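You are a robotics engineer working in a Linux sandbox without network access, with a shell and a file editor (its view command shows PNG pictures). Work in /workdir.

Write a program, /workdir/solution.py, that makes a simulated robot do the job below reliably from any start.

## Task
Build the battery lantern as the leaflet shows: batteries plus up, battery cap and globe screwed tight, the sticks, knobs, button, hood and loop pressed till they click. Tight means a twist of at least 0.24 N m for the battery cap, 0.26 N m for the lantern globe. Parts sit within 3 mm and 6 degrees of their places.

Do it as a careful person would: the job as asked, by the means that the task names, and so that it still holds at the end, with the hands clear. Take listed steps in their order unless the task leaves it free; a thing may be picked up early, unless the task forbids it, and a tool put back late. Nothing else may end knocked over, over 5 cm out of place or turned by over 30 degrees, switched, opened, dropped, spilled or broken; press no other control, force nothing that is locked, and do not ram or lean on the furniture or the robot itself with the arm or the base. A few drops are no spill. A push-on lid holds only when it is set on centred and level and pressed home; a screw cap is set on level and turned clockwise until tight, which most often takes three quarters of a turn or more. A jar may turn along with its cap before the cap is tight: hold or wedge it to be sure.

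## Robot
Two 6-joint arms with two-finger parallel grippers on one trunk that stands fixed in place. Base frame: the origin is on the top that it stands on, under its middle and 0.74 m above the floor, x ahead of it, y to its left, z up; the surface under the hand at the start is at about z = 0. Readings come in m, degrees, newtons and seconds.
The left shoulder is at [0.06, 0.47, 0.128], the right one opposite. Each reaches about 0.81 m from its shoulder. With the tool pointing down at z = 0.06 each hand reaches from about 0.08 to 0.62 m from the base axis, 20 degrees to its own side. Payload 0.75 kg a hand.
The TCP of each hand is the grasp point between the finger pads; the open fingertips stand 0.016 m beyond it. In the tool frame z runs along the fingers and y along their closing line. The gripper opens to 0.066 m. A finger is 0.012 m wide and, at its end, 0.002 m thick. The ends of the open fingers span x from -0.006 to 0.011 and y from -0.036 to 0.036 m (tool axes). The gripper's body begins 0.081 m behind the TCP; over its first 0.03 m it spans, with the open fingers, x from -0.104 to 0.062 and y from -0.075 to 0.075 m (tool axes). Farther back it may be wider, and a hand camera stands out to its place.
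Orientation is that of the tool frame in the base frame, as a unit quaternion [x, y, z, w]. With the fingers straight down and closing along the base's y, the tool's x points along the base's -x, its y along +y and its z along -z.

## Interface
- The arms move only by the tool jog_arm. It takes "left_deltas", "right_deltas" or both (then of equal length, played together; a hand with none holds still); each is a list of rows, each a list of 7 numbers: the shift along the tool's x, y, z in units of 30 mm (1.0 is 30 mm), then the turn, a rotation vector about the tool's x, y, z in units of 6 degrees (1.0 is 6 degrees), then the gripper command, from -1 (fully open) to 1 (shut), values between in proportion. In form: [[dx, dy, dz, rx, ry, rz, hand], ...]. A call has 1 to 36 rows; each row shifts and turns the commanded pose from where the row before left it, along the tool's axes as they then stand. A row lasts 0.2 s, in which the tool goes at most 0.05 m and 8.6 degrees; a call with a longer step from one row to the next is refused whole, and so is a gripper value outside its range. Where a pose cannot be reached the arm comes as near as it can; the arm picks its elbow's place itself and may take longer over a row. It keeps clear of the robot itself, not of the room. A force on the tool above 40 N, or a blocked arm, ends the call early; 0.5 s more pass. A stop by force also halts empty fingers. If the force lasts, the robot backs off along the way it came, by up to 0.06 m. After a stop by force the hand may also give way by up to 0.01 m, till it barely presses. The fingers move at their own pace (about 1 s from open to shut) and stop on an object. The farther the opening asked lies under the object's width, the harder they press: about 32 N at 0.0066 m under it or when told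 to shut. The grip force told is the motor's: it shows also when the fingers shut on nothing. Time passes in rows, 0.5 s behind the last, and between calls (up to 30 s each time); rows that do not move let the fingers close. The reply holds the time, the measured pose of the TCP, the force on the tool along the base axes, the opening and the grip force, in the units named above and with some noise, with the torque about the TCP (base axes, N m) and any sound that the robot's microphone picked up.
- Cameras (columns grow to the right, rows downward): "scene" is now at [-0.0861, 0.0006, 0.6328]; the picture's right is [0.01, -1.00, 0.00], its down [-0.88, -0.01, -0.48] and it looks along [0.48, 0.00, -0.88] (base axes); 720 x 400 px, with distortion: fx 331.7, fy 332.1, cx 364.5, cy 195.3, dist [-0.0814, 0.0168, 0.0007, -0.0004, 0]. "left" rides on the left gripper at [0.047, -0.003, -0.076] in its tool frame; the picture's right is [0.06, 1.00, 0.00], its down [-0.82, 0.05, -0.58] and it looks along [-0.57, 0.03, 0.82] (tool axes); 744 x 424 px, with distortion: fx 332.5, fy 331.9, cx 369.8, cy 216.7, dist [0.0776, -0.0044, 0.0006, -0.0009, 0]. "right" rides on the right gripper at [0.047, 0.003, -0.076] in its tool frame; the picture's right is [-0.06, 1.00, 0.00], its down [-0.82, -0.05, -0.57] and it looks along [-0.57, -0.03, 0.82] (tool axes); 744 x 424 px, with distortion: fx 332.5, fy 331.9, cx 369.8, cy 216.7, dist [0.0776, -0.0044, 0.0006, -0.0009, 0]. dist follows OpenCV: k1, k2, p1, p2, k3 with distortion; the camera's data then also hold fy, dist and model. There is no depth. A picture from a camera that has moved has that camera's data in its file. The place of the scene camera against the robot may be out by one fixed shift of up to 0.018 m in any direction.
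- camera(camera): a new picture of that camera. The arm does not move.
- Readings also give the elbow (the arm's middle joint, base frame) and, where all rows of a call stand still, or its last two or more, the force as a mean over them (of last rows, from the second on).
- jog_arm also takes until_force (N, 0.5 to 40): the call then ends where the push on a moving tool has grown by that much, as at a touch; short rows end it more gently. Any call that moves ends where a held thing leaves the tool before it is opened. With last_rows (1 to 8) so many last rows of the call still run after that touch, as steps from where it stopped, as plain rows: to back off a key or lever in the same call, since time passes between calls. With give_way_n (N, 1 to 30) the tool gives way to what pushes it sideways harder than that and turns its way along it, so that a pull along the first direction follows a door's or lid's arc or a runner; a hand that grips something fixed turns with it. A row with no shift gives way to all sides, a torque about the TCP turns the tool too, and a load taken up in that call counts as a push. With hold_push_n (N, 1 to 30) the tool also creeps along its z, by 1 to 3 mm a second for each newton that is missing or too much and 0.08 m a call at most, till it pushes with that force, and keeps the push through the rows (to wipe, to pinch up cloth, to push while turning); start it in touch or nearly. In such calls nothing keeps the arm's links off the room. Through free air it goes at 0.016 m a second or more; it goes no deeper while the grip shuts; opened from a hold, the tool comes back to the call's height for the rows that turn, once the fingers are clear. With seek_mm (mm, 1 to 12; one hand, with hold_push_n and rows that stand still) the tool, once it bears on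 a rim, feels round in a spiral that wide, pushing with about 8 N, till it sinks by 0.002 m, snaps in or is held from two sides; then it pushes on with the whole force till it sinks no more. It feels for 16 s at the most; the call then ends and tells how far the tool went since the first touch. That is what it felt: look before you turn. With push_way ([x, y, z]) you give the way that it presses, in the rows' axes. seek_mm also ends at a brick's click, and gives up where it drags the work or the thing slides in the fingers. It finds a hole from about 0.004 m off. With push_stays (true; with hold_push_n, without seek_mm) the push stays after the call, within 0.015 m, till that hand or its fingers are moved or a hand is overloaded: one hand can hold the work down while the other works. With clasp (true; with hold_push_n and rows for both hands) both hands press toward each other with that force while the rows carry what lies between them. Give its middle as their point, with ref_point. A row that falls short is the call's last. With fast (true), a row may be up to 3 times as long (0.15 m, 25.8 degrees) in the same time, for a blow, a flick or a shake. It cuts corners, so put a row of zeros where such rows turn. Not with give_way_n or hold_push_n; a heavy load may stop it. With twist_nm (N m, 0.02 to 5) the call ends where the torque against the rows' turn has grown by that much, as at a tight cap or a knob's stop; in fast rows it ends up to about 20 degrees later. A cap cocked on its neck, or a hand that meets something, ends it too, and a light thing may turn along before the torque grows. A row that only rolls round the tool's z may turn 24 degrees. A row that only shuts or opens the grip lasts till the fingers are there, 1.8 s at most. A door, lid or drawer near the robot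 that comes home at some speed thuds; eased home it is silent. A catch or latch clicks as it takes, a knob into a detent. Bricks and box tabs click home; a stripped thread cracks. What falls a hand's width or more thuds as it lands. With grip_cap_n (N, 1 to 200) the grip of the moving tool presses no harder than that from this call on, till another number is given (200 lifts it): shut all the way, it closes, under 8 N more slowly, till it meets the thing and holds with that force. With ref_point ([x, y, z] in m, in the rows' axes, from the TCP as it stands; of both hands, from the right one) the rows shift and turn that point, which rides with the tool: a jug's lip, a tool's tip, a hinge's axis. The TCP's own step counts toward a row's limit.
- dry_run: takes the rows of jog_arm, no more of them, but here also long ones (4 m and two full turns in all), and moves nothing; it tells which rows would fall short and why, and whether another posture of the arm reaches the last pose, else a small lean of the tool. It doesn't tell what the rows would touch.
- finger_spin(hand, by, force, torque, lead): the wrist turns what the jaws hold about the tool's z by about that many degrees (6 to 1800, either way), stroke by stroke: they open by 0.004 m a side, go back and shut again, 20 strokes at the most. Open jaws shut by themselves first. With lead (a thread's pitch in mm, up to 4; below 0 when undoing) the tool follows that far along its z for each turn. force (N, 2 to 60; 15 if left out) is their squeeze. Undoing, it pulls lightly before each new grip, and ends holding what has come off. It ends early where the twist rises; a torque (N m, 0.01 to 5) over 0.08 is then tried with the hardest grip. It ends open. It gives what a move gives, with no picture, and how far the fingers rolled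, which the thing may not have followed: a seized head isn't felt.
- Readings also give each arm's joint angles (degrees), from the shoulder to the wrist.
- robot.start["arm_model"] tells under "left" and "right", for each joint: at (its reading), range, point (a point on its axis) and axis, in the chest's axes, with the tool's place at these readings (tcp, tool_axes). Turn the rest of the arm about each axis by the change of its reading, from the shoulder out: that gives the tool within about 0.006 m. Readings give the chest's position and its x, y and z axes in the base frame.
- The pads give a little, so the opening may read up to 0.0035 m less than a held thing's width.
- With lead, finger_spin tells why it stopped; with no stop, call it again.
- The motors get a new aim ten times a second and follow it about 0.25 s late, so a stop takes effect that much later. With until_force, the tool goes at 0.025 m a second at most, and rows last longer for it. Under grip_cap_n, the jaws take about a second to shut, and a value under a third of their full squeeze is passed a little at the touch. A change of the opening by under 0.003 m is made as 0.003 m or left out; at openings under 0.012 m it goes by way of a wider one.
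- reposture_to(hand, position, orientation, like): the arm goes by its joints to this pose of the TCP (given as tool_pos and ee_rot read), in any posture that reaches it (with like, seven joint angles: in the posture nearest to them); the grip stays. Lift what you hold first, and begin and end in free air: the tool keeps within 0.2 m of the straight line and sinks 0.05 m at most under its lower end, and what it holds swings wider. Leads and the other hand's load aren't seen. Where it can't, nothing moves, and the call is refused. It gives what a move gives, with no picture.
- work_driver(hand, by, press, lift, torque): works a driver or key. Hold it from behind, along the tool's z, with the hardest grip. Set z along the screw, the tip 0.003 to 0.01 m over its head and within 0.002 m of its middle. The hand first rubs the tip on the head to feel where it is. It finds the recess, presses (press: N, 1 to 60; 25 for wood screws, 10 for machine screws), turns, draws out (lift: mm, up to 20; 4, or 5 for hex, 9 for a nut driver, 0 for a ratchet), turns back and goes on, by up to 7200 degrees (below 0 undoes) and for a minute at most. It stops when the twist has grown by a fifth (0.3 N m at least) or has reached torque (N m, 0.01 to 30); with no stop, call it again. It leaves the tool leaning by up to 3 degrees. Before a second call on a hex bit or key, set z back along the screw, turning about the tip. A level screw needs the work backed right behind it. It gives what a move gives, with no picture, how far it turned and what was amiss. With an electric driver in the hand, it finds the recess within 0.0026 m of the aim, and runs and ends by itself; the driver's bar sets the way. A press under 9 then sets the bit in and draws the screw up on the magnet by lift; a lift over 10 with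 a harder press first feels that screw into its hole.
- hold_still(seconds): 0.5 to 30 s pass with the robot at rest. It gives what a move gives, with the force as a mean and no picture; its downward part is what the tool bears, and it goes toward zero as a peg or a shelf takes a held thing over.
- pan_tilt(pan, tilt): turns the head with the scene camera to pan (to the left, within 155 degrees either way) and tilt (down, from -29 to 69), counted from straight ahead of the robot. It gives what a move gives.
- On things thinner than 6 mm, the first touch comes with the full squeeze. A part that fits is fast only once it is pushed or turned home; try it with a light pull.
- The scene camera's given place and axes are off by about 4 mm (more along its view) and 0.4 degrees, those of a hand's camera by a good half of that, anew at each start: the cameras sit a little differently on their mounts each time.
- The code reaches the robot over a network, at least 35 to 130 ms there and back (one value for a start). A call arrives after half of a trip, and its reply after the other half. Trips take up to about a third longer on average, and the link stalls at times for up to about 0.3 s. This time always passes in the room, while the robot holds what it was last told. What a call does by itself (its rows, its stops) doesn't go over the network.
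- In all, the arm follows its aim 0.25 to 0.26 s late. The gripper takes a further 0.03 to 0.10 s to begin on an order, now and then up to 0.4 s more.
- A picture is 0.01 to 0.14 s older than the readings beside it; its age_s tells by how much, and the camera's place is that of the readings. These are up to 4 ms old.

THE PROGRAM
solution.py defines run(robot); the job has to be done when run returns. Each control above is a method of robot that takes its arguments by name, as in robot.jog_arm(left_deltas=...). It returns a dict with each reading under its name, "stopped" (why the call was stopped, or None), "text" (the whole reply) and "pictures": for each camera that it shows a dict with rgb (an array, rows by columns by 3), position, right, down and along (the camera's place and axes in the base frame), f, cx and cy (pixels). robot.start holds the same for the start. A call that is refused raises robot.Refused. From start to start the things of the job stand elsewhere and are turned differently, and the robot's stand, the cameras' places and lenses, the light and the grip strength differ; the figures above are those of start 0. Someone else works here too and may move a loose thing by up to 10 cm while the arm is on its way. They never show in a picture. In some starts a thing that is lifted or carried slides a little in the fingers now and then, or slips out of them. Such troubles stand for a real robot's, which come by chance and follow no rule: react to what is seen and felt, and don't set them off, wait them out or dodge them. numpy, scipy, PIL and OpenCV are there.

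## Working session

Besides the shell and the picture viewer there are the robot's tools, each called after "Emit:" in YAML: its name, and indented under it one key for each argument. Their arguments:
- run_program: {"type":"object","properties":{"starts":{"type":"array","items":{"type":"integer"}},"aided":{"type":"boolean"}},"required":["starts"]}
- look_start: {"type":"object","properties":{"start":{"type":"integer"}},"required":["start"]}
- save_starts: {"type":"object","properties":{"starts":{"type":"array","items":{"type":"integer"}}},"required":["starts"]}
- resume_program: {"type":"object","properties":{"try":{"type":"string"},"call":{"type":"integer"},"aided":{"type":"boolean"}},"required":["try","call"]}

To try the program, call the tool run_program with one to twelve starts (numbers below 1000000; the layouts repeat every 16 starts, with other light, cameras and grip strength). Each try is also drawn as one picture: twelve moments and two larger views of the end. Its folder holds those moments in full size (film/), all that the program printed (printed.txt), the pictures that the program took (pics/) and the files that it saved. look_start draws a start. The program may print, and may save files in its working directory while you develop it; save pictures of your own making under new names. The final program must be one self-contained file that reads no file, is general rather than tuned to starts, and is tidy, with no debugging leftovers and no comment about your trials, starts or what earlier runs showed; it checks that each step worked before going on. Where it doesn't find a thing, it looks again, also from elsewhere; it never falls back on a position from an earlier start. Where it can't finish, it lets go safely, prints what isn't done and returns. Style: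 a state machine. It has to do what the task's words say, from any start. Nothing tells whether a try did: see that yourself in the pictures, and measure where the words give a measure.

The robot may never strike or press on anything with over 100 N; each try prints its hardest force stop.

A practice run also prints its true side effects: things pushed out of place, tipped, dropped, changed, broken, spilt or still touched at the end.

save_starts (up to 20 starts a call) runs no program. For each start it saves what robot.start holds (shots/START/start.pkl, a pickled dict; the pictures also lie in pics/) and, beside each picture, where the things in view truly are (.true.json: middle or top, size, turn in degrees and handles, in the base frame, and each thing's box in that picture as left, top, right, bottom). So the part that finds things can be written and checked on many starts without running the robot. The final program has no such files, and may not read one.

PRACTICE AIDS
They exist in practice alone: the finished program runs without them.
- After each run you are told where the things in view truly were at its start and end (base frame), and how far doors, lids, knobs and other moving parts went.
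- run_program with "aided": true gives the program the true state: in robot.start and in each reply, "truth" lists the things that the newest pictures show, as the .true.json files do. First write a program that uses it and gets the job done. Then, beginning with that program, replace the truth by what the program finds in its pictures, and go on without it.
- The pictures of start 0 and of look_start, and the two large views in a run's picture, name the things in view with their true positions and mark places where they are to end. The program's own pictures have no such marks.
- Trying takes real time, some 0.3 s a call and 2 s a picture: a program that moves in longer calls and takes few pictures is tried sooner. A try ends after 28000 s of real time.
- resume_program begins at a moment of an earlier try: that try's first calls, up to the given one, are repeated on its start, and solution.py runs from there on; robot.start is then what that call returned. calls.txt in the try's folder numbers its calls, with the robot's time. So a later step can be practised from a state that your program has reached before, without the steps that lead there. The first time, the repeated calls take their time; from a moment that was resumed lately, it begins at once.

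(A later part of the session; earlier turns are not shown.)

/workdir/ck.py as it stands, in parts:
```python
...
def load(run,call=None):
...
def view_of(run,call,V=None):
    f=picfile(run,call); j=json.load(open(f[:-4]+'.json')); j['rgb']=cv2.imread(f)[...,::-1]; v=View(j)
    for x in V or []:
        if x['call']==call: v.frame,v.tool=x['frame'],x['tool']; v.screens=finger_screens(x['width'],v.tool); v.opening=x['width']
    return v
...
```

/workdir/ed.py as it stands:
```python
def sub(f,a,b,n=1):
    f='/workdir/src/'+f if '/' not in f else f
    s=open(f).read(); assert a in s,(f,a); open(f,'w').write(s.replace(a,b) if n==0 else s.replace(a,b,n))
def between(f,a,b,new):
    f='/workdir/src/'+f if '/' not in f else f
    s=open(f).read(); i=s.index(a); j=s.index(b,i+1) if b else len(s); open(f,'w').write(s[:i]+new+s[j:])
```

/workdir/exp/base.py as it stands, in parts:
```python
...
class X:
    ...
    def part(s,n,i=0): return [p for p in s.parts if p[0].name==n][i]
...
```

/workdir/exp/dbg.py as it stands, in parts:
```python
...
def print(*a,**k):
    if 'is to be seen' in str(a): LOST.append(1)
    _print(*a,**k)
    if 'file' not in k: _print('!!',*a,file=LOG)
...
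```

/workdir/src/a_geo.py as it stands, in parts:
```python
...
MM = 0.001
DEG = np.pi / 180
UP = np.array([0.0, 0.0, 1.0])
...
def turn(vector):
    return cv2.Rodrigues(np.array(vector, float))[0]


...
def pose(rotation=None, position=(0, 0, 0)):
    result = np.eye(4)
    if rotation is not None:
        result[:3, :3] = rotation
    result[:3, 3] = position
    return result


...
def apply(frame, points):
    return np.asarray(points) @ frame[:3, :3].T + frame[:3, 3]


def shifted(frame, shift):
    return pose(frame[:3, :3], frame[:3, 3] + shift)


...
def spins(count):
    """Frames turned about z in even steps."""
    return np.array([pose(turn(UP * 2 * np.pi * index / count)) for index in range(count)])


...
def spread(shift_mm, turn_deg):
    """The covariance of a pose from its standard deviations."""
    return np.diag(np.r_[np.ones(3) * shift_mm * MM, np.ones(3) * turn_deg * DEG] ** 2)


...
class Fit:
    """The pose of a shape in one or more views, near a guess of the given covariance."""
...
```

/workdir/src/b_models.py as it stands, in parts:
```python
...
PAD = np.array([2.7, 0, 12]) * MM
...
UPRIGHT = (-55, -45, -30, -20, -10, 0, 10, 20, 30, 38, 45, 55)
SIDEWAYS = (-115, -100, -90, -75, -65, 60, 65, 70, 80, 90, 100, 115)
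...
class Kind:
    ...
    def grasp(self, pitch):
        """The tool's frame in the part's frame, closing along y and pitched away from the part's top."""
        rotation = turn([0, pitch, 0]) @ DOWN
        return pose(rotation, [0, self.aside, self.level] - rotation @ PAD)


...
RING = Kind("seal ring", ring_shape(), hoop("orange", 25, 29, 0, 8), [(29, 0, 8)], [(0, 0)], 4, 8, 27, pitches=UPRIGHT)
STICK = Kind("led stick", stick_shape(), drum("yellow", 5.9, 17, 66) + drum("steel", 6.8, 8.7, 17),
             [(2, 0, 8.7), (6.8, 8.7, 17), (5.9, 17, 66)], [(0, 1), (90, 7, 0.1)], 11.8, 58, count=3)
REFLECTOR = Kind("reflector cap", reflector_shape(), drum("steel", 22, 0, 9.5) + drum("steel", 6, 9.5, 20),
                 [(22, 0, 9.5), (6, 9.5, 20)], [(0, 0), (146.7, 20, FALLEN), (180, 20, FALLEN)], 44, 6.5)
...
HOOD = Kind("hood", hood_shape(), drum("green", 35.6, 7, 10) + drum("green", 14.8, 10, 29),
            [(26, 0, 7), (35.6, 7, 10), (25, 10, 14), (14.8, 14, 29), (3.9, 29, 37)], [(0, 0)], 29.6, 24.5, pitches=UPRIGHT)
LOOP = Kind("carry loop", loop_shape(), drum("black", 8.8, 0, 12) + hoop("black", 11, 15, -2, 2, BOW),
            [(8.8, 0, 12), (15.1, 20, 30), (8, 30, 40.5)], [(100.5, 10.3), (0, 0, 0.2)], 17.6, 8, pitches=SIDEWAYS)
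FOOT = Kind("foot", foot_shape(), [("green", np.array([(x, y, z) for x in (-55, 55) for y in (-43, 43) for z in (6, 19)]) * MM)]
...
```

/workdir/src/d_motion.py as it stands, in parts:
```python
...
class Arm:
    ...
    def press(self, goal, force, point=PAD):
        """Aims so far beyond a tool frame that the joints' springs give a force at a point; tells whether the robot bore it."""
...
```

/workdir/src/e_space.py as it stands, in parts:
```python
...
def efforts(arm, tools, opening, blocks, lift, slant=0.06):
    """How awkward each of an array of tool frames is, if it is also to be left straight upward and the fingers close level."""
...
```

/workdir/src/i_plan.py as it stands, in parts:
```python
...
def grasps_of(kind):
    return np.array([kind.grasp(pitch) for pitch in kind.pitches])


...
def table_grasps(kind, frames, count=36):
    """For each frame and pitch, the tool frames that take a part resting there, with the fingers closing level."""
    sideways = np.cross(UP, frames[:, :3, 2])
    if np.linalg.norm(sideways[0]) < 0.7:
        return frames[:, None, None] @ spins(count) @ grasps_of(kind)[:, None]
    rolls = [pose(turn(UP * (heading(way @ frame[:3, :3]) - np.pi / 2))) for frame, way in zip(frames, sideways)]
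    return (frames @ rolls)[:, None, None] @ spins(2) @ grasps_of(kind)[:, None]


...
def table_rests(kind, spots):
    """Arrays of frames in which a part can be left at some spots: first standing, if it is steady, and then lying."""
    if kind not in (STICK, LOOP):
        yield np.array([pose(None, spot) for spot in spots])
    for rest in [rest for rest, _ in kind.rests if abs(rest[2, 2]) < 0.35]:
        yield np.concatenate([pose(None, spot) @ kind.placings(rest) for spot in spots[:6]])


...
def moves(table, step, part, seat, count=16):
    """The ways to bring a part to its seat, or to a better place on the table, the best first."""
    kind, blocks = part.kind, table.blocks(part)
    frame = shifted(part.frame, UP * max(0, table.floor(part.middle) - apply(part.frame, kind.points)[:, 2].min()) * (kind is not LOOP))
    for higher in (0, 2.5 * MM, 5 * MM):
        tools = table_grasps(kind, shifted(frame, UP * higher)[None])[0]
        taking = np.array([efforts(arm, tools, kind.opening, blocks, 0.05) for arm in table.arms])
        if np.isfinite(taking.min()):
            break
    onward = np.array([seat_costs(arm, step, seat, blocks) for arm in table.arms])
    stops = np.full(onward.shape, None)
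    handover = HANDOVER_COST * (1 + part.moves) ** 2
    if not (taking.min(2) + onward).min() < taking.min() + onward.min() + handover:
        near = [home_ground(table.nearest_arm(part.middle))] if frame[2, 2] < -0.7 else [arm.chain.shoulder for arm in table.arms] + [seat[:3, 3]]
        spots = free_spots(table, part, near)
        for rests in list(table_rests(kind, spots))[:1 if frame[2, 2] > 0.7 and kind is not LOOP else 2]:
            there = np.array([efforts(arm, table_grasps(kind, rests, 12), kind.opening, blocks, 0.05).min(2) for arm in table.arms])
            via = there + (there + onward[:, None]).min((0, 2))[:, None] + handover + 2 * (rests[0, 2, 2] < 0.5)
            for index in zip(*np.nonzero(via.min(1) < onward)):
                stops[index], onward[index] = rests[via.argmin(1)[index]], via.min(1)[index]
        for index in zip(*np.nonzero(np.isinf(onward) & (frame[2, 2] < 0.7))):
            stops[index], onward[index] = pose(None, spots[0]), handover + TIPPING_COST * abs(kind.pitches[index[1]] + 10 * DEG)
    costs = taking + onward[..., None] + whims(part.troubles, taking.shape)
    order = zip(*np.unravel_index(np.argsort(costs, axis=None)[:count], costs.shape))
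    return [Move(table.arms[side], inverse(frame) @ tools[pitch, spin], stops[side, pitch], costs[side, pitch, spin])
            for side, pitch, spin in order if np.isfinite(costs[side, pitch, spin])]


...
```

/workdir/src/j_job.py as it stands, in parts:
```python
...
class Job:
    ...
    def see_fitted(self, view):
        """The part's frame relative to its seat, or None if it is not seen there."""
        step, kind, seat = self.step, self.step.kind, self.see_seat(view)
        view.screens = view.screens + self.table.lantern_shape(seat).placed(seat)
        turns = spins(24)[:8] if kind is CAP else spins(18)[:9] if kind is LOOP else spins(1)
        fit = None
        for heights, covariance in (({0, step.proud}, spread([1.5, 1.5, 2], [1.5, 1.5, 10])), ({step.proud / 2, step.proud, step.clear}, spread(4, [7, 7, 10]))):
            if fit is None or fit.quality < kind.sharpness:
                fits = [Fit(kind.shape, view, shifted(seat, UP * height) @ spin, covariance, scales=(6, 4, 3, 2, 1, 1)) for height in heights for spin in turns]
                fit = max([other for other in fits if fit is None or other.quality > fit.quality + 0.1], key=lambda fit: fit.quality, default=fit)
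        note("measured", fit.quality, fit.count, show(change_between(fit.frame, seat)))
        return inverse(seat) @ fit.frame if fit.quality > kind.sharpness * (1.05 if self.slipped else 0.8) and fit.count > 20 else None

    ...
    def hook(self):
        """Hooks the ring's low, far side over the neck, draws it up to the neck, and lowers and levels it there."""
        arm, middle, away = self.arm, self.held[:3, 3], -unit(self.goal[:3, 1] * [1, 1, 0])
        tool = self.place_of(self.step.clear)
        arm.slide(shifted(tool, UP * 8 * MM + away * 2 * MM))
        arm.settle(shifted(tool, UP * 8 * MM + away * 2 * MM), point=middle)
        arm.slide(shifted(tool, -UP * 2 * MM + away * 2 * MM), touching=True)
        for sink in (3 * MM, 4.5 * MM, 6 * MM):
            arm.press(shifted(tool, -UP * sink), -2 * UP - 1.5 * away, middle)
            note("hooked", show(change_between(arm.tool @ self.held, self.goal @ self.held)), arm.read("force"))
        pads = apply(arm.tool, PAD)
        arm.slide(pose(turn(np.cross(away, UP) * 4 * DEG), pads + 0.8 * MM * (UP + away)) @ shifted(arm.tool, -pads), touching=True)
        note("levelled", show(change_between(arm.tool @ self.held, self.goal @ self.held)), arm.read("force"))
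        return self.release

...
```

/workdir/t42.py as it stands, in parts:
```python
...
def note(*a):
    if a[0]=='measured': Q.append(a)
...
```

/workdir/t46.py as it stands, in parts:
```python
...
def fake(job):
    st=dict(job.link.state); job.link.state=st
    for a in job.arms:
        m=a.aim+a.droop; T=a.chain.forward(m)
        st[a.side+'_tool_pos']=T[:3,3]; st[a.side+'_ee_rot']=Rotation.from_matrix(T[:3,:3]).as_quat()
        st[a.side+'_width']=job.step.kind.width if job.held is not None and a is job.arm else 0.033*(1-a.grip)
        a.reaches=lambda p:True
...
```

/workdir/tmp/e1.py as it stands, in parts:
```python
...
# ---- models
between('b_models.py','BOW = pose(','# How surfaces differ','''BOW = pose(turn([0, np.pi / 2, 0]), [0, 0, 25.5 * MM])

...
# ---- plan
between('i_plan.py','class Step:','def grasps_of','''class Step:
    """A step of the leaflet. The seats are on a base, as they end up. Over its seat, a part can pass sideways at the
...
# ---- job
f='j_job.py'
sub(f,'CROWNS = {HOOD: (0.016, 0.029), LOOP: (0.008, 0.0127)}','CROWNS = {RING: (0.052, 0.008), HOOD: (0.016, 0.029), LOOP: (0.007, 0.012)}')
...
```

```bash
cd /workdir && ls runs/042_start75; for r in runs/042_*; do awk -v R=${r: -2} '/ aim reflector/{p=1} /survey globe/{p=0} p&&/held|over seat|set on|measured/{print R, $0} /aim globe/{q=1} /release globe/{q=0} q&&/over seat|set on/{print R, "  G", $0}' $r/log.txt; done | cut -c1-130
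```

```text
calls.txt
ck.pkl
film
film.png
log.txt
pics
printed.txt
solution.py
64    held 0.76 87 [ 0.   0.   0.1 -0.1  0.3  0.1] 0.0427
64    over seat [ 1.4  1.  14.8  0.3 -0.1 -0.1] [-0.05 -0.03  0.61  0.01 -0.23 -0.29]
64    set on False [ 1.2  2.   0.1  0.6 -0.3 -0. ] [2.2 1.6 5. ]
64    measured 0.89 100 [ 0.8  1.5  0.2  0.3  0.2 -0. ]
64   G    over seat [-0.3  0.4 84.4  0.   0.1  0.2] [ 0.37 -0.27  1.07  0.03 -0.3   0.17]
64   G    set on False [ 0.  -0.4  7.3  0.1 -0.1 -0.1] [-1.4 -3.6 -0.1]
65    held 0.87 92 [ 0.   0.1 -0.1 -0.1 -0.3 -0.1] 0.0428
65    over seat [ 0.2 -0.3 11.6 -0.3 -0.1  0.1] [ 0.16  0.3   0.06 -0.22  0.14  0.02]
65    set on False [-0.   0.4  0.2  0.4 -0.1  0.1] [0.5 1.7 2.4]
65    measured 0.93 99 [-0.1 -0.4  0.1 -0.   0.3 -0. ]
65   G    over seat [-0.5  0.9 84.4  0.1 -0.  -0.3] [-0.12  0.32 -0.26 -0.12  0.33  0.23]
65   G    set on False [ 1.1  0.2  6.8  0.2 -0.  -0.2] [ 0.1 -0.6 -0.2]
67    held 0.77 90 [ 0.1 -0.   0.  -0.   0.   0. ] 0.0425
67    over seat [-0.6 -0.  12.3 -0.  -0.1  0.1] [ 0.11  0.46 -0.04 -0.    0.1  -0.03]
67    set on False [-0.6  0.2 -0.2  0.2 -0.1  0.1] [1.  2.1 3.6]
67    measured 0.89 100 [-0.5  0.2 -0.2 -0.   0.2 -0. ]
67   G    over seat [ 0.3  0.5 81.7  0.1  0.1 -0.2] [-0.03  0.93 -0.48  0.4   0.18 -0.32]
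67   G    set on False [ 1.4 -0.   7.3 -0.2  0.1  0.5] [0.3 1.6 2.9]
68    held 0.73 92 [-0.  -0.   0.2  0.   0.2 -0. ] 0.0425
68    over seat [ 0.1  0.6 14.   0.   0.  -0.1] [ 0.52 -0.52  0.34 -1.19  0.22  0.72]
68    set on False [ 0.7 -1.6  0.2 -0.4 -0.3 -0.3] [ 1.3 -2.   4.6]
68    measured 0.85 101 [ 0.3 -1.3 -0.3  0.5  0.   0.1]
68   G    over seat [ 0.3 -0.3 83.5 -0.2 -0.  -0. ] [ 0.16  1.16 -0.82 -0.12  0.53 -0.2 ]
68   G    set on False [-0.1 -1.2  5.1 -0.4  0.   0.1] [-1.4 -1.6 -1.7]
69    held 0.74 85 [-0.1 -0.  -0.   0.1  0.1 -0. ] 0.0427
69    over seat [-0.7  1.3 15.8  0.5 -0.1  0. ] [ 0.31  0.32  0.45 -0.05 -0.34  0.07]
69    set on False [-0.3  0.3  0.1  0.3  0.  -0. ] [ 0.7 -0.4  2. ]
69    measured 0.9 92 [-0.9  0.4  0.1 -0.4 -0.3 -0. ]
69   G    over seat [-0.6  0.1 82.  -0.   0.1 -0. ] [ 0.17  0.26  0.43 -0.13 -0.03  0.26]
69   G    set on False [ 0.4 -0.   6.2 -0.2 -0.2 -0. ] [-1.6 -3.   0. ]
70    held 0.75 91 [ 0.   0.   0.   0.   0.1 -0. ] 0.0427
70    over seat [ 0.  -0.5 13.4 -0.   0.1 -0.1] [-0.01  0.03  0.15 -0.03  0.21  0.04]
70    set on False [ 0.4  1.2 -0.3  0.2 -0.1 -0.1] [0.3 0.  2.6]
70    measured 0.89 100 [ 0.8  0.9  0.2 -0.3  0.4 -0.2]
70   G    over seat [-0.4  0.3 82.7 -0.4 -0.3 -0.3] [ 0.3   0.3   0.13 -0.1   0.16  0.14]
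70   G    set on False [-0.6  0.5  6.6 -0.2  0.1  0.3] [-1.6 -0.6  2.7]
71    held 0.85 91 [ 0.1 -0.  -0.   0.1  0.3 -0.1] 0.0426
71    over seat [ 0.3  0.1 12.3  0.  -0.2 -0.2] [-0.07  0.51 -0.25 -0.19 -0.06 -0.16]
71    set on False [ 0.2  0.3 -0.1  0.3 -0.4 -0.2] [1.  2.9 5.8]
71    measured 0.95 100 [-0.1 -0.6  0.   0.3 -0.3  0.1]
71   G    over seat [ 0.   0.2 82.2 -0.1  0.1  0. ] [-0.03 -0.13  0.43  0.08 -0.1  -0.19]
71   G    set on False [ 0.1 -1.4  4.8 -0.4  0.2 -0.3] [ 0.1 -1.  -1.2]
72    held 0.79 93 [ 0.1 -0.   0.1  0.  -0.  -0. ] 0.043
72    over seat [ 0.2  1.8 12.6  0.4  0.1  0.2] [-0.04  1.25 -0.42 -0.93  0.43 -0.26]
72    set on False [ 0.   0.2 -0.   0.2 -0.2  0.1] [0.1 1.  2.1]
72    measured 0.88 101 [ 0.5  0.4  0.3  0.3 -0.2  0.1]
72   G    over seat [ 0.1 -0.2 84.   0.  -0.4  0.3] [-0.27  0.71  0.19 -1.36  0.11  0.2 ]
72   G    set on False [ 1.1  0.7  7.1  0.2 -0.4  0. ] [-0.7 -0.9  3.4]
74    held 0.84 91 [ 0.1  0.  -0.  -0.1  0.1  0. ] 0.0427
74    over seat [-0.5 -0.1 10.7 -0.2  0.1  0.2] [-0.15  0.55  0.04 -0.21  0.08 -0.15]
74    set on False [ 0.7  0.4  0.2  0.3 -0.3  0.1] [2.1 2.4 0.4]
74    measured 0.97 100 [ 0.5  0.  -0.6 -0.1 -0.1 -0. ]
74   G    over seat [ 0.4 -0.2 83.1 -0.  -0.1  0. ] [ 0.04  0.66  0.02 -0.68 -0.11 -0.15]
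74   G    set on False [ 0.  -0.8  6.9 -0.  -0.1 -0.4] [-0.9 -2.1  2.6]
75    held 0.84 91 [ 0.   0.   0.1 -0.1 -0.1 -0. ] 0.0429
75    over seat [-0.5 -0.4 12.4 -0.1  0.2 -0. ] [0.39 0.05 0.02 0.   0.27 0.04]
75    set on False [ 0.7  1.3  0.1  0.3 -0.3  0.2] [-0.1  0.1  4.1]
75    measured 0.93 99 [ 0.8  1.1  0.1 -0.1 -0.2 -0. ]
75   G    over seat [-0.2 -0.3 84.3 -0.  -0.1 -0.2] [ 0.43  0.4  -0.49 -0.09  0.18 -0.03]
75   G    set on False [ 0.3  0.2  7.   0.2 -0.1  0. ] [-1.1  1.2  1.9]
```

```bash
cd /workdir && for n in 75 74; do awk '/aim globe/{q=1} /survey hood/{q=0} q' runs/042_start$n/log.txt | cut -c1-170 | tail -62; echo ------; done; sed -n 120,349p src/a_geo.py
```

```text
631 t=1078 cpu=184 aim globe
   [pic 633 ]
   held 0.41 268 [ 1.6  0.1 -1.4  0.1  0.1 -0.2] 0.0549
   seat 0.69 687 [ 0.7 -0.7  0.1 -0.4  0.7  0.6] [0.06 0.07 0.24]
633 t=1083 cpu=185 insert globe
   over seat [-0.2 -0.3 84.3 -0.  -0.1 -0.2] [ 0.43  0.4  -0.49 -0.09  0.18 -0.03]
      v [-0.5 -0.7  4.8] [ 0.2 -0.5 -0.3]
      v [0.4 0.3 3. ] [ 0.4  2.2 -0.6]
      v [0.5 0.2 1.3] [ 1.   0.5 -1.3]
      v [-0.6  0.  -0.7] [-0.4  1.2 -0.6]
      v [ 0.3 -0.4 52.5] [-0.7  0.3 -0.8]
      v [-0.1 -1.8 43.7] [-0.1 -1.3 -1.8]
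      v [-0.4  1.3 36.3] [-0.1  0.1 -1.1]
      v [-0.8 -1.3 28.5] [ 0.3 -0.5 -1.8]
      v [-0.   1.4 20.7] [-0.6 -0.1  0. ]
      v [-0.1  1.2 13.1] [-0.5  0.  -1.3]
      v [-0.1  0.3  6. ] [-0.1 -0.1 -0.4]
      v [-0.2 -0.9  0.3] [-0.4 -2.4 -1.4]
      v [0.2 0.2 7. ] [-0.1 -1.4 -0.7]
      v [ 0.4 -0.1  3.8] [ 0.3  1.  -0.9]
      v [0.4 0.2 1.7] [-1.8 -0.5 -0.2]
      v [0.3 0.3 1.6] [-1.3 -1.6 -3.1]
      v [0.3 0.2 1.6] [-0.7  1.2  0.7]
      v [0.3 0.2 1.5] [-1.1  1.2  1.9]
   set on False [ 0.3  0.2  7.   0.2 -0.1  0. ] [-1.1  1.2  1.9]
655 t=1111 cpu=185 release globe
657 t=1114 cpu=185 examine globe
   [pic 659 ]
   seat 0.75 647 [ 1.4 -0.5  0.2 -0.3  0.8  0.5] [0.05 0.06 0.2 ]
   measured 0.45 209 [-0.6 -0.2  7.8  0.2 -0.1 -0.1]
659 t=1115 cpu=186 screw globe
   [pic 662 ]
   seat 0.56 793 [ 1.9 -0.5  0.2 -0.1  0.4  0.3] [0.04 0.05 0.13]
   >> 666 finger_spin fingers rolled: 200.0 | strokes: 3
   spin 200.0 3 [ -0.9  -0.6  -4.1   0.2  -0.2 -19.7] 0.0656
   >> 673 finger_spin fingers rolled: 200.0 | strokes: 3
   spin 200.0 3 [ -1.4  -0.9  -3.8  -0.2  -0.4 -18.8] 0.0659
   >> 677 finger_spin fingers rolled: 200.0 | strokes: 3
   spin 200.0 3 [ -0.3  -0.3  -0.5   0.5  -0.5 -18.9] 0.0658
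   >> 684 finger_spin fingers rolled: 106.0 | strokes: 3 | stopped: the twist at the wrist rose to the torque asked for
   spin 106.0 3 [ -0.7  -0.9  -0.6  -0.3  -0.5 -84.3] 0.0659
   >> 687 finger_spin fingers rolled: 8.0 | strokes: 2 | stopped: the twist at the wrist rose to the torque asked for
   spin 8.0 2 [ -0.9  -1.4   1.   -0.3  -0.2 -12.1] 0.0658
690 t=1237 cpu=187 examine globe
   [pic 692 ]
   seat 0.62 530 [ 1.9 -1.4 -0.   0.4  0.3  0.3] [0.05 0.06 0.18]
   measured 0.43 214 [ 0.1  0.4  1.9 -0.3 -0.3 -0. ]
692 t=1238 cpu=188 record globe
692 t=1238 cpu=188 choose globe
------
      v [ 0.   0.8 11.1] [ 0.2 -0.2 -0.9]
      v [0.5 0.3 0.6] [-0.1 -0.2 -0.6]
   at grasp [-0.8 -0.5 -0.8  0.1  0.4  0.1] [ 0.11  0.18  0.43 -0.81 -0.17  0.91]
   width 0.0549
738 t=1294 cpu=248 review globe
   [pic 739 ]
   held 0.28 269 [ 0.6  0.1 -0.6  1.1  0.3 -0.5] 0.0549
739 t=1294 cpu=249 aim globe
   [pic 743 ]
   held 0.35 269 [ 0.6 -0.2 -0.7 -0.1  0.5  0.2] 0.0549
   seat 0.7 682 [ 1.4  1.4  0.1 -0.   0.2  0.4] [0.07 0.06 0.24]
743 t=1303 cpu=249 insert globe
   over seat [ 0.4 -0.2 83.1 -0.  -0.1  0. ] [ 0.04  0.66  0.02 -0.68 -0.11 -0.15]
      v [-0.2 -0.8  5.6] [-0.1 -0.3 -1.1]
      v [-0.1  1.4  2.6] [-0.5  2.6 -1.2]
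      v [ 0.2 -1.2  2.9] [ 0.8 -1.8  0.3]
      v [0.1 1.4 1.8] [ 0.   0.  -0.3]
      v [0.1 0.2 0.8] [ 0.1  0.6 -0.3]
      v [-0.3  0.2  0.4] [ 0.1  1.5 -0.1]
      v [ 0.   0.1 55.2] [ 0.4  0.6 -1.7]
      v [-0.8 -1.  47.5] [ 0.4 -0.6  0.2]
      v [-0.7 -1.1 41.3] [ 0.   0.9 -0.4]
      v [-0.4 -0.9 32.4] [ 0.1  0.7 -0.7]
      v [ 1.6 -0.1 24.3] [ 0.4 -1.   0.8]
      v [-0.8 -1.1 13.6] [ 0.2 -2.7 -0.3]
      v [-1.1  2.9  5.4] [-0.1  1.8 -0.3]
      v [0.8 0.5 3.5] [-0.8  0.6 -0.4]
      v [ 0.2 -0.9  0.1] [ 0.2  2.5 -1.2]
      v [0.6 0.3 6.8] [ 0.7  2.3 -1.2]
      v [ 0.4 -0.3  6.5] [ 0.5 -0.5 -0.9]
      v [ 0.4 -0.   3.1] [ 0.9  1.5 -1.2]
      v [ 0.2 -0.1  1.8] [-0.2  0.8 -2.1]
      v [-0.3 -0.2  1.6] [-0.5 -0.4  0.7]
      v [-0.3 -0.2  1.5] [-0.3 -0.1  1.1]
      v [ 0.  -0.8  1.4] [-0.9 -2.1  2.6]
   set on False [ 0.  -0.8  6.9 -0.  -0.1 -0.4] [-0.9 -2.1  2.6]
766 t=1332 cpu=250 release globe
768 t=1336 cpu=250 examine globe
   [pic 770 ]
   seat 0.68 704 [ 1.6  1.3 -0.1 -0.   0.3  0.3] [0.06 0.06 0.21]
   measured 0.42 217 [-0.1 -0.1  7.2 -0.1  0.   0. ]
770 t=1337 cpu=250 screw globe
   [pic 774 ]
   seat 0.63 780 [ 1.3 -0.4 -0.5 -0.1 -0.2  0.3] [0.04 0.05 0.12]
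   >> 779 finger_spin fingers rolled: 200.0 | strokes: 3
   spin 200.0 3 [ -1.2  -0.4  -8.    0.1  -0.3 -23.1] 0.0659
   >> 783 finger_spin fingers rolled: 200.0 | strokes: 3
   spin 200.0 3 [ -2.   -0.9  -2.9   0.2  -0.9 -19.6] 0.066
   >> 789 finger_spin fingers rolled: 200.0 | strokes: 3
   spin 200.0 3 [  1.2   0.3  -5.2   0.3  -0.2 -27.8] 0.066
   >> 796 finger_spin fingers rolled: 200.0 | strokes: 3
   spin 200.0 3 [ -1.1   0.   -7.3   0.3  -0.1 -19.6] 0.066
   >> 803 finger_spin fingers rolled: 83.0 | strokes: 3 | stopped: the twist at the wrist rose to the torque asked for
   spin 83.0 3 [  -2.7    1.    -1.    -0.2    0.6 -107.5] 0.066
   >> 811 finger_spin fingers rolled: 0.0 | strokes: 2 | stopped: the twist at the wrist rose to the torque asked for
   spin 0.0 2 [ 0.8  1.5  1.9  0.1  0.  -6.9] 0.0658
814 t=1522 cpu=251 examine globe
   [pic 816 ]
   seat 0.53 536 [ 1.2  0.2 -0.2 -0.1 -0.4 -0.1] [0.06 0.07 0.22]
   measured 0.5 213 [ 0.3  0.   1.2 -0.1  0.1 -0. ]
816 t=1523 cpu=252 record globe
816 t=1523 cpu=252 choose globe
------
        flat = cv2.undistortPointsIter(np.array(pixels, float).reshape(-1, 1, 2), matrix, self.distortion,
                                       None, None, (3, 30, 1e-9)).reshape(-1, 2)
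        return unit(np.c_[flat, np.ones(len(flat))] @ self.frame[:3, :3].T)

    def on_level(self, pixels, height):
        rays = self.rays(pixels)
        return self.eye + rays * ((height - self.eye[2]) / np.minimum(rays[:, 2], -1e-3))[:, None]

    def inside(self, pixels, margin=3):
        return ((pixels > margin) & (pixels < np.array([self.width, self.height]) - 1 - margin)).all(-1)

    def colours(self, pixels, blend=cv2.INTER_LINEAR):
        grid = np.atleast_3d(pixels).reshape(len(pixels), -1, 2).astype(np.float32)
        found = cv2.remap(self.image, grid[..., 0], grid[..., 1], blend, borderMode=cv2.BORDER_REPLICATE)
        return found.reshape(pixels.shape[:-1] + (3,))


# The colour step expected across an edge, from outside to inside; ANY takes a step of any colour.
ANY = (0, 0, 0)
GREEN = (-0.7, 1.4, -0.7)
DARK = (-0.6, -0.6, -0.6)
LIGHT = (0.6, 0.6, 0.6)
PALE = (-0.2, 0, 1.2)
RED = (0.5, -1.2, 0)
YELLOW = (0.5, 0.6, -1.0)
BLUE = (-0.9, -0.3, 0.6)
ORANGE = (0.8, -0.4, -0.9)
STEEL = (1.2, -0.6, 0.6)


class Shape:
    """Edges to look for and solids that hide them.

    An edge is a row of circles swept along a curve: its silhouette counts while the surface normal lies within
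    `half` degrees of the middle normal, and otherwise it may show as a crease. Inside is to the left of the curve.
    """

    def __init__(self, tint=ANY):
        self.rows = np.zeros((0, 18))
        self.solids = []
        self.tint = tint

    def paint(self, tint):
        self.tint = tint
        return self

    def sweep(self, centres, tangents, normals, radius, half, crease, step=None):
        count = len(centres)
        fixed = [radius * MM, np.cos(half * DEG), crease, *self.tint, *(self.tint if step is None else step)]
        rows = np.c_[centres * MM, np.broadcast_to(tangents, (count, 3)), np.broadcast_to(normals, (count, 3)),
                     np.tile(fixed, (count, 1))]
        self.rows = np.vstack([self.rows, rows])
        return self

    def rim(self, radius, height, count, at=(0, 0), fillet=0, facing=45, half=45, crease=1, arc=(0, 360), step=None):
        angles = (arc[0] + (np.arange(count) + 0.5) * (arc[1] - arc[0]) / count) * DEG
        outward = np.c_[np.cos(angles), np.sin(angles), 0 * angles]
        normals = outward * np.cos(facing * DEG) + UP * np.sin(facing * DEG)
        inset = fillet / np.cos(half * DEG) if half < 90 else 0
        return self.sweep(outward * radius + [*at, height] - inset * normals, np.cross(UP, outward), normals,
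                          fillet, half, crease, step)

    def edge(self, start, end, count, normal=(0, 0, 1), fillet=0, half=45, crease=1, step=None):
        start, end, normal = np.array(start, float), np.array(end, float), unit(np.array(normal, float))
        centres = start + ((np.arange(count) + 0.5) / count)[:, None] * (end - start)
        return self.sweep(centres - fillet / np.cos(half * DEG) * normal, unit(end - start), normal,
                          fillet, half, crease, step)

    def wall(self, radius, low, high, count, at=(0, 0), normal=(1, 0, 0), half=180):
        centres = np.c_[np.tile(at, (count, 1)), low + (np.arange(count) + 0.5) / count * (high - low)]
        return self.sweep(centres, UP, unit(np.array(normal, float)), radius, half, 0)

    def tube(self, inner, outer, low, high, at=(0, 0), skin=0.4):
        sizes = [inner + skin if inner else 0, outer - skin, low + skin, high - skin, *at]
        self.solids.append((np.eye(4), "tube", np.array(sizes) * MM))
        return self

    def hull(self, corners, skin=0.4):
        planes = np.unique(ConvexHull(np.array(corners, float) * MM).equations.round(6), axis=0)
        planes[:, 3] += skin * MM
        self.solids.append((np.eye(4), "hull", planes))
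        return self

    def join(self, other, frame=np.eye(4), edges=True):
        if edges:
            rows, back = other.rows, frame[:3, :3].T
            moved = np.c_[apply(frame, rows[:, :3]), rows[:, 3:6] @ back, rows[:, 6:9] @ back, rows[:, 9:]]
            self.rows = np.vstack([self.rows, moved])
        self.solids += other.placed(frame)
        return self

    def placed(self, frame):
        return [(frame @ local, kind, sizes) for local, kind, sizes in self.solids]

    def outline(self, eye):
        """Points, directions, weights and colour steps of all edges as they show from a place."""
        rows = self.rows
        centres, tangents, normals, radii = rows[:, :3], rows[:, 3:6], rows[:, 6:9], rows[:, 9:10]
        sight = eye - centres
        sight = sight - tangents * (sight * tangents).sum(1, keepdims=True)
        sine = np.clip(radii / np.linalg.norm(sight, axis=1, keepdims=True), 0, 1)
        sight = unit(sight)
        aside = np.cross(tangents, sight) * np.sqrt(1 - sine ** 2)
        sides = [sine * sight + aside, sine * sight - aside]
        shows = [((side * normals).sum(1) >= rows[:, 10]) & (sine[:, 0] < 1) for side in sides]
        crease = rows[:, 11] * (~shows[0] & ~shows[1] & ((sight * normals).sum(1) > 0))
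        return (np.vstack([centres + radii * way for way in (*sides, normals)]),
                np.vstack([tangents, -tangents, tangents]), np.r_[shows[0], shows[1], crease],
                np.vstack([rows[:, 12:15], rows[:, 12:15], rows[:, 15:18]]))


def hidden(points, eye, solids):
    """Which points lie in or behind one of the solids, seen from the eye."""
    result = np.zeros(len(points), bool)
    for frame, kind, sizes in solids:
        back = inverse(frame)
        start = apply(back, points)
        way = apply(back, eye) - start
        way[abs(way) < 1e-9] = 1e-9
        if kind == "hull":
            rate = way @ sizes[:, :3].T
            rate[abs(rate) < 1e-12] = 1e-12
            reach = -(start @ sizes[:, :3].T + sizes[:, 3]) / rate
            result |= np.where(rate < 0, reach, 0).max(1, initial=0) < np.where(rate > 0, reach, 1).min(1, initial=1)
        else:
            ends = (sizes[2:4, None] - start[:, 2]) / way[:, 2]
            first, last = np.maximum(ends.min(0), 0), np.minimum(ends.max(0), 1)
            flat, flat_way = start[:, :2] - sizes[4:], way[:, :2]
            nearest = np.clip(-(flat * flat_way).sum(1) / (flat_way ** 2).sum(1), first, last)
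            radii = [np.linalg.norm(flat + along[:, None] * flat_way, axis=1) for along in (nearest, first, last)]
            result |= (first < last) & (radii[0] < sizes[1]) & (np.maximum(radii[1], radii[2]) > sizes[0])
    return result


class Outline:
    """The visible edge points of a shape in a view, with the inward normals in the picture."""

    def __init__(self, shape, view, frame):
        eye = apply(inverse(frame), view.eye)
        points, ways, weights, steps = shape.outline(eye)
        index = np.flatnonzero(weights > 0)
        world = apply(frame, points[index])
        pixels = view.project(world)
        along = view.project(world + 1e-4 * ways[index] @ frame[:3, :3].T) - pixels
        keep = (np.linalg.norm(along, axis=1) > 1e-3) & view.inside(pixels)
        keep &= ~hidden(points[index], eye, shape.solids) & ~hidden(world, view.eye, view.screens)
        self.view, self.index = view, index[keep]
        self.points, self.weights, self.steps = points[self.index], weights[self.index], steps[self.index]
        self.pixels, self.along = pixels[keep], unit(along[keep])
        self.normals = np.c_[self.along[:, 1], -self.along[:, 0]]

    def match(self, scale):
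        """For each point the offset in pixels to the likeliest edge along its normal, and that edge's strength."""
        reach = int(2 * scale + 3)
        offsets = np.arange(-reach, reach + 0.01, 0.5)
        line = self.pixels[:, None] + self.normals[:, None] * offsets[None, :, None]
        profile = sum(self.view.colours(line + side * self.along[:, None], cv2.INTER_CUBIC) for side in (-1, 0, 1)) / 3
        slope = 2 * gaussian_filter1d(profile, 1.2, axis=1, order=1)[:, 4:-4]
        response = np.where(self.steps.any(1)[:, None], np.maximum((slope * self.steps[:, None]).sum(-1), 0),
                            np.linalg.norm(slope, axis=-1))
        before, middle, after = response[:, :-2], response[:, 1:-1], response[:, 2:]
        peak = (middle >= before) & (middle > after)
        place = offsets[5:-5] + peak * 0.25 * (before - after) / np.minimum(before - 2 * middle + after, -1e-6)
        score = peak * np.sqrt(np.maximum(middle - 2, 0)) * np.exp(-0.5 * (place / scale) ** 2)
        best = np.arange(len(score)), score.argmax(1)
        return place[best], (score[best] > 0) * np.clip((middle[best] - 2) / 5, 0, 1)

    def best_shift(self, reach):
        """The shift in pixels at which the outline as a whole meets the most edges."""
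        smooth = cv2.GaussianBlur(self.view.image, (0, 0), 1.2)
        slopes = np.dstack([cv2.Sobel(smooth, cv2.CV_32F, 1, 0), cv2.Sobel(smooth, cv2.CV_32F, 0, 1)]) / 8
        slopes = np.pad(slopes, ((reach, reach), (reach, reach), (0, 0)))
        size = 2 * reach + 1
        votes = np.zeros((size, size))
        for (u, v), (a, b), step in zip(self.pixels.round().astype(int), self.normals, self.steps):
            patch = slopes[v:v + size, u:u + size]
            across, along = a * patch[..., :3] + b * patch[..., 3:], b * patch[..., :3] - a * patch[..., 3:]
            if step.any():
                votes += np.clip(across @ step - 0.7 * abs(along @ step), 0, 6)
            else:
                votes += np.clip(np.linalg.norm(across, axis=-1) - 0.7 * np.linalg.norm(along, axis=-1), 0, 6)
        row, column = np.unravel_index(votes.argmax(), votes.shape)
        return np.array([column - reach, row - reach], float)

    def slopes(self, frame):
        """How far each point moves along its normal for a small change of the frame."""
        here = self.view.project(apply(frame, self.points))
        moved = [self.view.project(apply(nudged(frame, change * 1e-5), self.points)) for change in np.eye(6)]
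        return ((np.array(moved) - here) * self.normals).sum(-1).T / 1e-5


class Fit:
    """The pose of a shape in one or more views, near a guess of the given covariance."""

    def __init__(self, shape, views, guess, covariance, search=0, start=None, scales=(4, 3, 2, 1.5, 1, 1)):
        views = views if isinstance(views, list) else [views]
        self.frame = (guess if start is None else start).copy()
        self.quality, self.count, self.information = 0.0, 0, np.zeros((6, 6))
        prior = np.linalg.inv(covariance)
        if search:
            self.search(Outline(shape, views[-1], self.frame), search, covariance)
        for scale in scales:
            outlines = [outline for outline in (Outline(shape, view, self.frame) for view in views) if len(outline.index)]
            if not outlines:
                break
            offsets, strengths = (np.concatenate(values) for values in zip(*(line.match(scale) for line in outlines)))
            slopes = np.vstack([line.slopes(self.frame) for line in outlines])
            weights = np.concatenate([line.weights for line in outlines])
            known, change = change_between(self.frame, guess), np.zeros(6)
            for _ in range(3):
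                misses = offsets - slopes @ change
                trust = weights * strengths / (1 + (2 * misses / scale) ** 2) / scale ** 2
                self.information = slopes.T @ (slopes * trust[:, None])
                change = np.linalg.solve(self.information + prior, slopes.T @ (trust * offsets) - prior @ known)
            self.frame = nudged(self.frame, change)
            self.quality = float((weights * strengths * (abs(misses) < 1)).sum() / weights.sum())
            self.count = len(weights)
        self.covariance = np.linalg.inv(self.information + prior)

    @property
    def merit(self):
        """The quality, marked down where few edges were in view."""
        return self.quality * min(self.count / 40, 1)

    def search(self, outline, reach, covariance):
        if len(outline.index):
            shift, slopes = outline.best_shift(reach), outline.slopes(self.frame)
            normal = slopes.T @ slopes + np.linalg.inv(covariance)
            self.frame = nudged(self.frame, np.linalg.solve(normal, slopes.T @ (outline.normals @ shift)))
```

```bash
cd /workdir && cat ck.py t46.py t54.py ed.py; cat src/g_detect.py | head -40
```

```text
import pickle,types,numpy as np,glob,os,sys,json,cv2
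from lib import *
def load(run,call=None):
    CK,V=pickle.load(open(f'/workdir/runs/{run}/ck.pkl','rb'))
    call=max(CK) if call is None else max(c for c in CK if c<=call)
    d=pickle.loads(CK[call]); st=pickle.load(open('/workdir/shots/0/start.pkl','rb'))
    robot=types.SimpleNamespace(start=st,Refused=Exception); job=Job(robot); K={k.name:k for k in KINDS}
    def P(p):
        if p is None: return None
        q=Part(K[p[0]],p[1],p[2]); q.moves,q.troubles=p[3:5]; return q
    for a,x in zip(job.arms,d['arms']): a.__dict__.update(x)
    job.table.__dict__.update(d['table']); job.__dict__.update(d['job'])
    for k,v in d['lists'].items(): setattr(job.table,k,[P(p) for p in v])
    job.arm=job.arms[d['arm']]; job.step=None if d['step'] is None else STEPS[d['step']]; job.part=P(d['part']) if d['pi'] is None else job.table.loose[d['pi']]
    job.move=d['move'] and Move(job.arms[d['move'][0]],*d['move'][1:]); job.state=d['state']; job.call=call
    return job,V
def picfile(run,call):
    """the file of the picture taken by a call"""
    lines=[l.split() for l in open(f'/workdir/runs/{run}/calls.txt')]
    cams=[int(l[0]) for l in lines if l[-1]=='camera']
    fs=sorted(glob.glob(f'/workdir/runs/{run}/pics/*.png'),key=lambda f:int(os.path.basename(f).split('_')[0]))
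    return fs[cams.index(call)-len(cams)]
def view_of(run,call,V=None):
    f=picfile(run,call); j=json.load(open(f[:-4]+'.json')); j['rgb']=cv2.imread(f)[...,::-1]; v=View(j)
    for x in V or []:
        if x['call']==call: v.frame,v.tool=x['frame'],x['tool']; v.screens=finger_screens(x['width'],v.tool); v.opening=x['width']
    return v
def pics(run,calls,out='/workdir/tmp/m.png',cols=2,scale=0.7,box=None):
    ims=[cv2.imread(picfile(run,c)) for c in calls]
    ims=[(255*(i/255.)**0.7).astype(np.uint8) for i in ims]
    if box: ims=[i[box[1]:box[3],box[0]:box[2]] for i in ims]
    montage(ims,out,cols,scale)
# collect route problems from checkpoints
import lib,ck
from ck import *
class Got(Exception): pass
def fake(job):
    st=dict(job.link.state); job.link.state=st
    for a in job.arms:
        m=a.aim+a.droop; T=a.chain.forward(m)
        st[a.side+'_tool_pos']=T[:3,3]; st[a.side+'_ee_rot']=Rotation.from_matrix(T[:3,:3]).as_quat()
        st[a.side+'_width']=job.step.kind.width if job.held is not None and a is job.arm else 0.033*(1-a.grip)
        a.reaches=lambda p:True
def problem(run,call):
    job,V=load(run,call); fake(job)
    def rt(arm,goal,points,blocks,*a): raise Got((arm,goal,points,blocks))
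    old=lib.route; lib.route=rt; lib.note=lambda *a:None; lib.show=lambda x:x
    try: getattr(job,job.state)()
    except Got as g: return job.state+' '+job.step.kind.name,g.args[0]
    except Exception as e: return None
    finally: lib.route=old
if __name__=='__main__':
    out=[]
    for r in sorted(glob.glob('runs/031_*')):
        r=r[5:]; CK,_=pickle.load(open(f'runs/{r}/ck.pkl','rb'))
        for c,b in CK.items():
            if pickle.loads(b)['state'] in('take','aim','put_down','survey'):
                p=problem(r,c)
                if p:
                    name,(arm,goal,points,blocks)=p
                    out.append((r[-2:],c,name,arm.side,arm.joints,goal,points,[(b.back,b.radius,b.low,b.high,b.half) for b in blocks]))
    pickle.dump(out,open('tmp/routes.pkl','wb')); print(len(out))
import lib,ck,time
from ck import *
from t46 import fake,Got
for call in (852,2099,2135,2190):
    job,V=load('033_start0',call); fake(job); lib.note=lambda *a:None
    t=time.time(); ms=lib.moves(job.table,job.step,job.part,job.seat)
    print(call,job.part.middle.round(2),job.part.frame[2,2].round(2),[(m.arm.side[0],round(np.arctan2(m.grasp[2,0],-m.grasp[2,2])*57.3),round(m.cost)) for m in ms[:6]],round(time.time()-t,1))
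    if not ms: continue
    m=ms[0]; job.move=m; job.arm=m.arm; job.held=lib.clamped(job.step.kind,lib.inverse(m.grasp)); job.table.loose.remove(job.part)
    T=job.part.frame@m.grasp; job.arm.aim=job.arm.motors_for(job.arm.joints_for(lib.shifted(T,[0,0,.035])))-job.arm.droop; fake(job)
    L=[]; lib.note=lambda *a:L.append(a); lib.show=lambda x:x
    def go(arm,j): raise Got(j)
    job.go=go; t=time.time()
    try: job.put_down()
    except Got as g: print('   ',L[-1],(g.args[0]*57.3).round(),round(time.time()-t,1))
job,V=load('033_start0',2099); fake(job); p=job.part; p.frame=pose(turn(UP*1.0),[.32,-.24,0])@REFLECTOR.rests[1][0]; lib.note=lambda *a:None
ms=lib.moves(job.table,job.step,p,job.seat); print([(m.arm.side[0],round(np.arctan2(m.grasp[2,0],-m.grasp[2,2])*57.3),round(m.cost)) for m in ms[:6]])
m=ms[0]; job.move=m; job.arm=m.arm; job.held=lib.clamped(job.step.kind,lib.inverse(m.grasp)); job.table.loose.remove(p)
lib.note=lambda *a:print(a); job.laying_tool()
def sub(f,a,b,n=1):
    f='/workdir/src/'+f if '/' not in f else f
    s=open(f).read(); assert a in s,(f,a); open(f,'w').write(s.replace(a,b) if n==0 else s.replace(a,b,n))
def between(f,a,b,new):
    f='/workdir/src/'+f if '/' not in f else f
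    s=open(f).read(); i=s.index(a); j=s.index(b,i+1) if b else len(s); open(f,'w').write(s[:i]+new+s[j:])

# ---------------------------------------------------------------- finding things

class Part:
    """A part with its frame, and how well that explained the picture it was found in."""

    def __init__(self, kind, frame, score=1.0):
        self.kind, self.frame, self.score = kind, frame, score
        self.moves = self.troubles = 0

    @property
    def middle(self):
        return apply(self.frame, self.kind.middle)

    @property
    def lying(self):
        return abs(self.frame[2, 2]) < 0.7

    @property
    def plain(self):
        """Whether the part rests in one of the ways that a chart can tell."""
        return any(doubt < FALLEN and abs(rest[2, 2] - self.frame[2, 2]) < 0.15 for rest, doubt in self.kind.rests)

    def turned(self, angle):
        """The part's frame turned about the vertical through its middle."""
        return pose(turn(UP * angle), self.middle) @ shifted(self.frame, -self.middle)


LEAFLET_TOP = np.array([0.095, 0, 0.285])


class Chart:
    """A view projected onto the table, as tones that tell how each cell differs from the table's wood."""

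    CELL = 2 * MM

    def __init__(self, view, screens, middle=(0.28, 0.03), half=(0.42, 0.83), steepness=0.38):
        self.eye, self.corner = view.eye, np.subtract(middle[:2], half)
        rows, columns = 6 * (np.array(half) / self.CELL / 3).astype(int)
        grid = np.dstack([*np.mgrid[:rows, :columns], np.zeros((rows, columns))]) * self.CELL + [*self.corner, 0]
```

```bash
cd /workdir && cat > tmp/p.py <<'E'
from ed import *
sub('b_models.py','''[(100.5, 10.3), (0, 0, 0.2)], 17.6, 8, pitches=SIDEWAYS)''','''[(100.5, 10.3), (0, 0, 0.2)], 17.6, 8, pitches=(*SIDEWAYS, *UPRIGHT[3:9]))''')
sub('i_plan.py','''    return np.array([kind.grasp(pitch) for pitch in kind.pitches])
''','''    """The tool's frames in the part's frame; from above, the fingers pass on both sides of the loop's bow."""
    return np.array([spins(4)[int(kind is LOOP and abs(pitch) < 45 * DEG)] @ kind.grasp(pitch) for pitch in kind.pitches])
''')
sub('i_plan.py','frames[:, None, None] @ spins(count) @ grasps_of(kind)[:, None]','frames[:, None, None] @ spins(2 if kind is LOOP else count) @ grasps_of(kind)[:, None]')
sub('i_plan.py','''    if kind not in (STICK, LOOP):
        yield np.array([pose(None, spot) for spot in spots])
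''','''    if kind is not STICK:
        yield np.array([pose(None, spot) for spot in spots])
''')
sub('i_plan.py','[:1 if frame[2, 2] > 0.7 and kind is not LOOP else 2]','[:1 if frame[2, 2] > 0.7 else 2]')
sub('i_plan.py','''    for higher in (0, 2.5 * MM, 5 * MM):
        tools = table_grasps(kind, shifted(frame, UP * higher)[None])[0]
        taking = np.array([efforts(arm, tools, kind.opening, blocks, 0.05) for arm in table.arms])
''','''    for higher, slant in ((0, 0.06), (2.5, 0.06), (0, 0.4), (2.5, 0.4), (5, 0.4)):
        tools = table_grasps(kind, shifted(frame, UP * higher * MM)[None])[0]
        taking = np.array([efforts(arm, tools, kind.opening, blocks, 0.05, slant) for arm in table.arms])
''')
between('j_job.py','''        fit = None
        for heights, covariance''','''        note("measured"''','''        levels = [[pose(None, UP * height) @ spin for height in heights for spin in turns]
                  for heights in ({0, step.proud}, {step.proud / 2, step.proud, step.clear})]
        cocked = spins(8 * (kind in (RING, REFLECTOR, HOOD))).reshape(-1, 4, 4) @ pose(turn([0, 15 * DEG, 0]), [3 * MM, 0, 0.7 * step.clear])
        fit = None
        for guesses, covariance in ((levels[0], spread([1.5, 1.5, 2], [1.5, 1.5, 10])), (levels[1] + list(cocked), spread(4, [7, 7, 10]))):
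            if fit is None or fit.quality < kind.sharpness:
                fits = [Fit(kind.shape, view, seat @ guess, covariance, scales=(6, 4, 3, 2, 1, 1)) for guess in guesses]
                fit = max([other for other in fits if fit is None or other.quality > fit.quality + 0.1], key=lambda fit: fit.quality, default=fit)
''')
sub('j_job.py','''            arm.press(shifted(tool, -UP * sink), -2 * UP - 1.5 * away, middle)
''','''            arm.press(shifted(tool, -UP * sink), -2 * UP - 1.5 * away, middle)
            if (apply(arm.tool, middle) - apply(tool, middle)) @ away > 0.7 * MM:
                note("drawn again")
                arm.press(tool, -2.5 * away, middle)
''')
E
PYTHONPATH=. python tmp/p.py; cat lib.py | head -20; cat > t60.py <<'E'
import lib,ck,time
from ck import *
from t46 import fake,Got
lib.note=lambda *a:print(*a); lib.show=lambda x:np.round(np.asarray(x)*[1e3,1e3,1e3,57.296,57.296,57.296],1)
def P(ms): return [(m.arm.side[0],round(np.arctan2(m.grasp[2,0],-m.grasp[2,2])*57.3),round(m.cost),m.stop is not None) for m in ms[:6]]
job,V=load('042_start64',769); fake(job); print(job.state,job.part.frame.round(3)); print(P(lib.moves(job.table,job.step,job.part,job.seat)))
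job,V=load('042_start66',470); fake(job); print(job.state)
for c in (472,475):
    seen=job.see_fitted(view_of('042_start66',c,V))
job.part.frame=job.seat@seen
ms=lib.moves(job.table,job.step,job.part,job.seat); print(P(ms))
for m in ms[:3]: T=job.part.frame@m.grasp; print((apply(T,PAD)-job.seat[:3,3]).round(4),T[:3,:3].round(2)[2])
E
python t60.py
```

```text
import glob,pickle,json,sys
for _f in sorted(glob.glob('/workdir/src/*.py')): exec(compile(open(_f).read(),_f,'exec'))
exec(open('/workdir/dev_vis.py').read())
from tools import montage
np.set_printoptions(suppress=True,precision=3,linewidth=170)
def toolT(s,h): return pose(Rotation.from_quat(s[h+'_ee_rot']).as_matrix(),s[h+'_tool_pos'])
recover [[ 0.392 -0.92  -0.002  0.15 ]
 [ 0.92   0.392 -0.006  0.029]
 [ 0.006  0.     1.    -0.001]
 [ 0.     0.     0.     1.   ]]
[('r', -10, 4, False), ('r', -10, 4, False), ('r', 10, 4, False), ('r', 10, 4, False), ('r', 20, 5, False), ('r', 20, 6, False)]
examine
seat 0.6777675245967159 480 [ 0.2 -0.6 -0.3 -0.   0.3  0.5] [0.048 0.046 0.15 ]
measured 0.8148904208267543 140 [ -0.8   3.5  11.7 -18.9  20.8 129.5]
seat 0.6640786555839111 542 [ 0.4  0.6  0.  -0.1 -0.3  0.3] [0.105 0.149 0.164]
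measured 0.7535859404110976 140 [ -0.9   3.5  11.4 -22.4  11.9  90.9]
[('l', 20, 6, False), ('l', 30, 8, False)]
[0.025 0.012 0.022] [-0.04  0.04 -1.  ]
[0.025 0.012 0.022] [ 0.14  0.04 -0.99]
```

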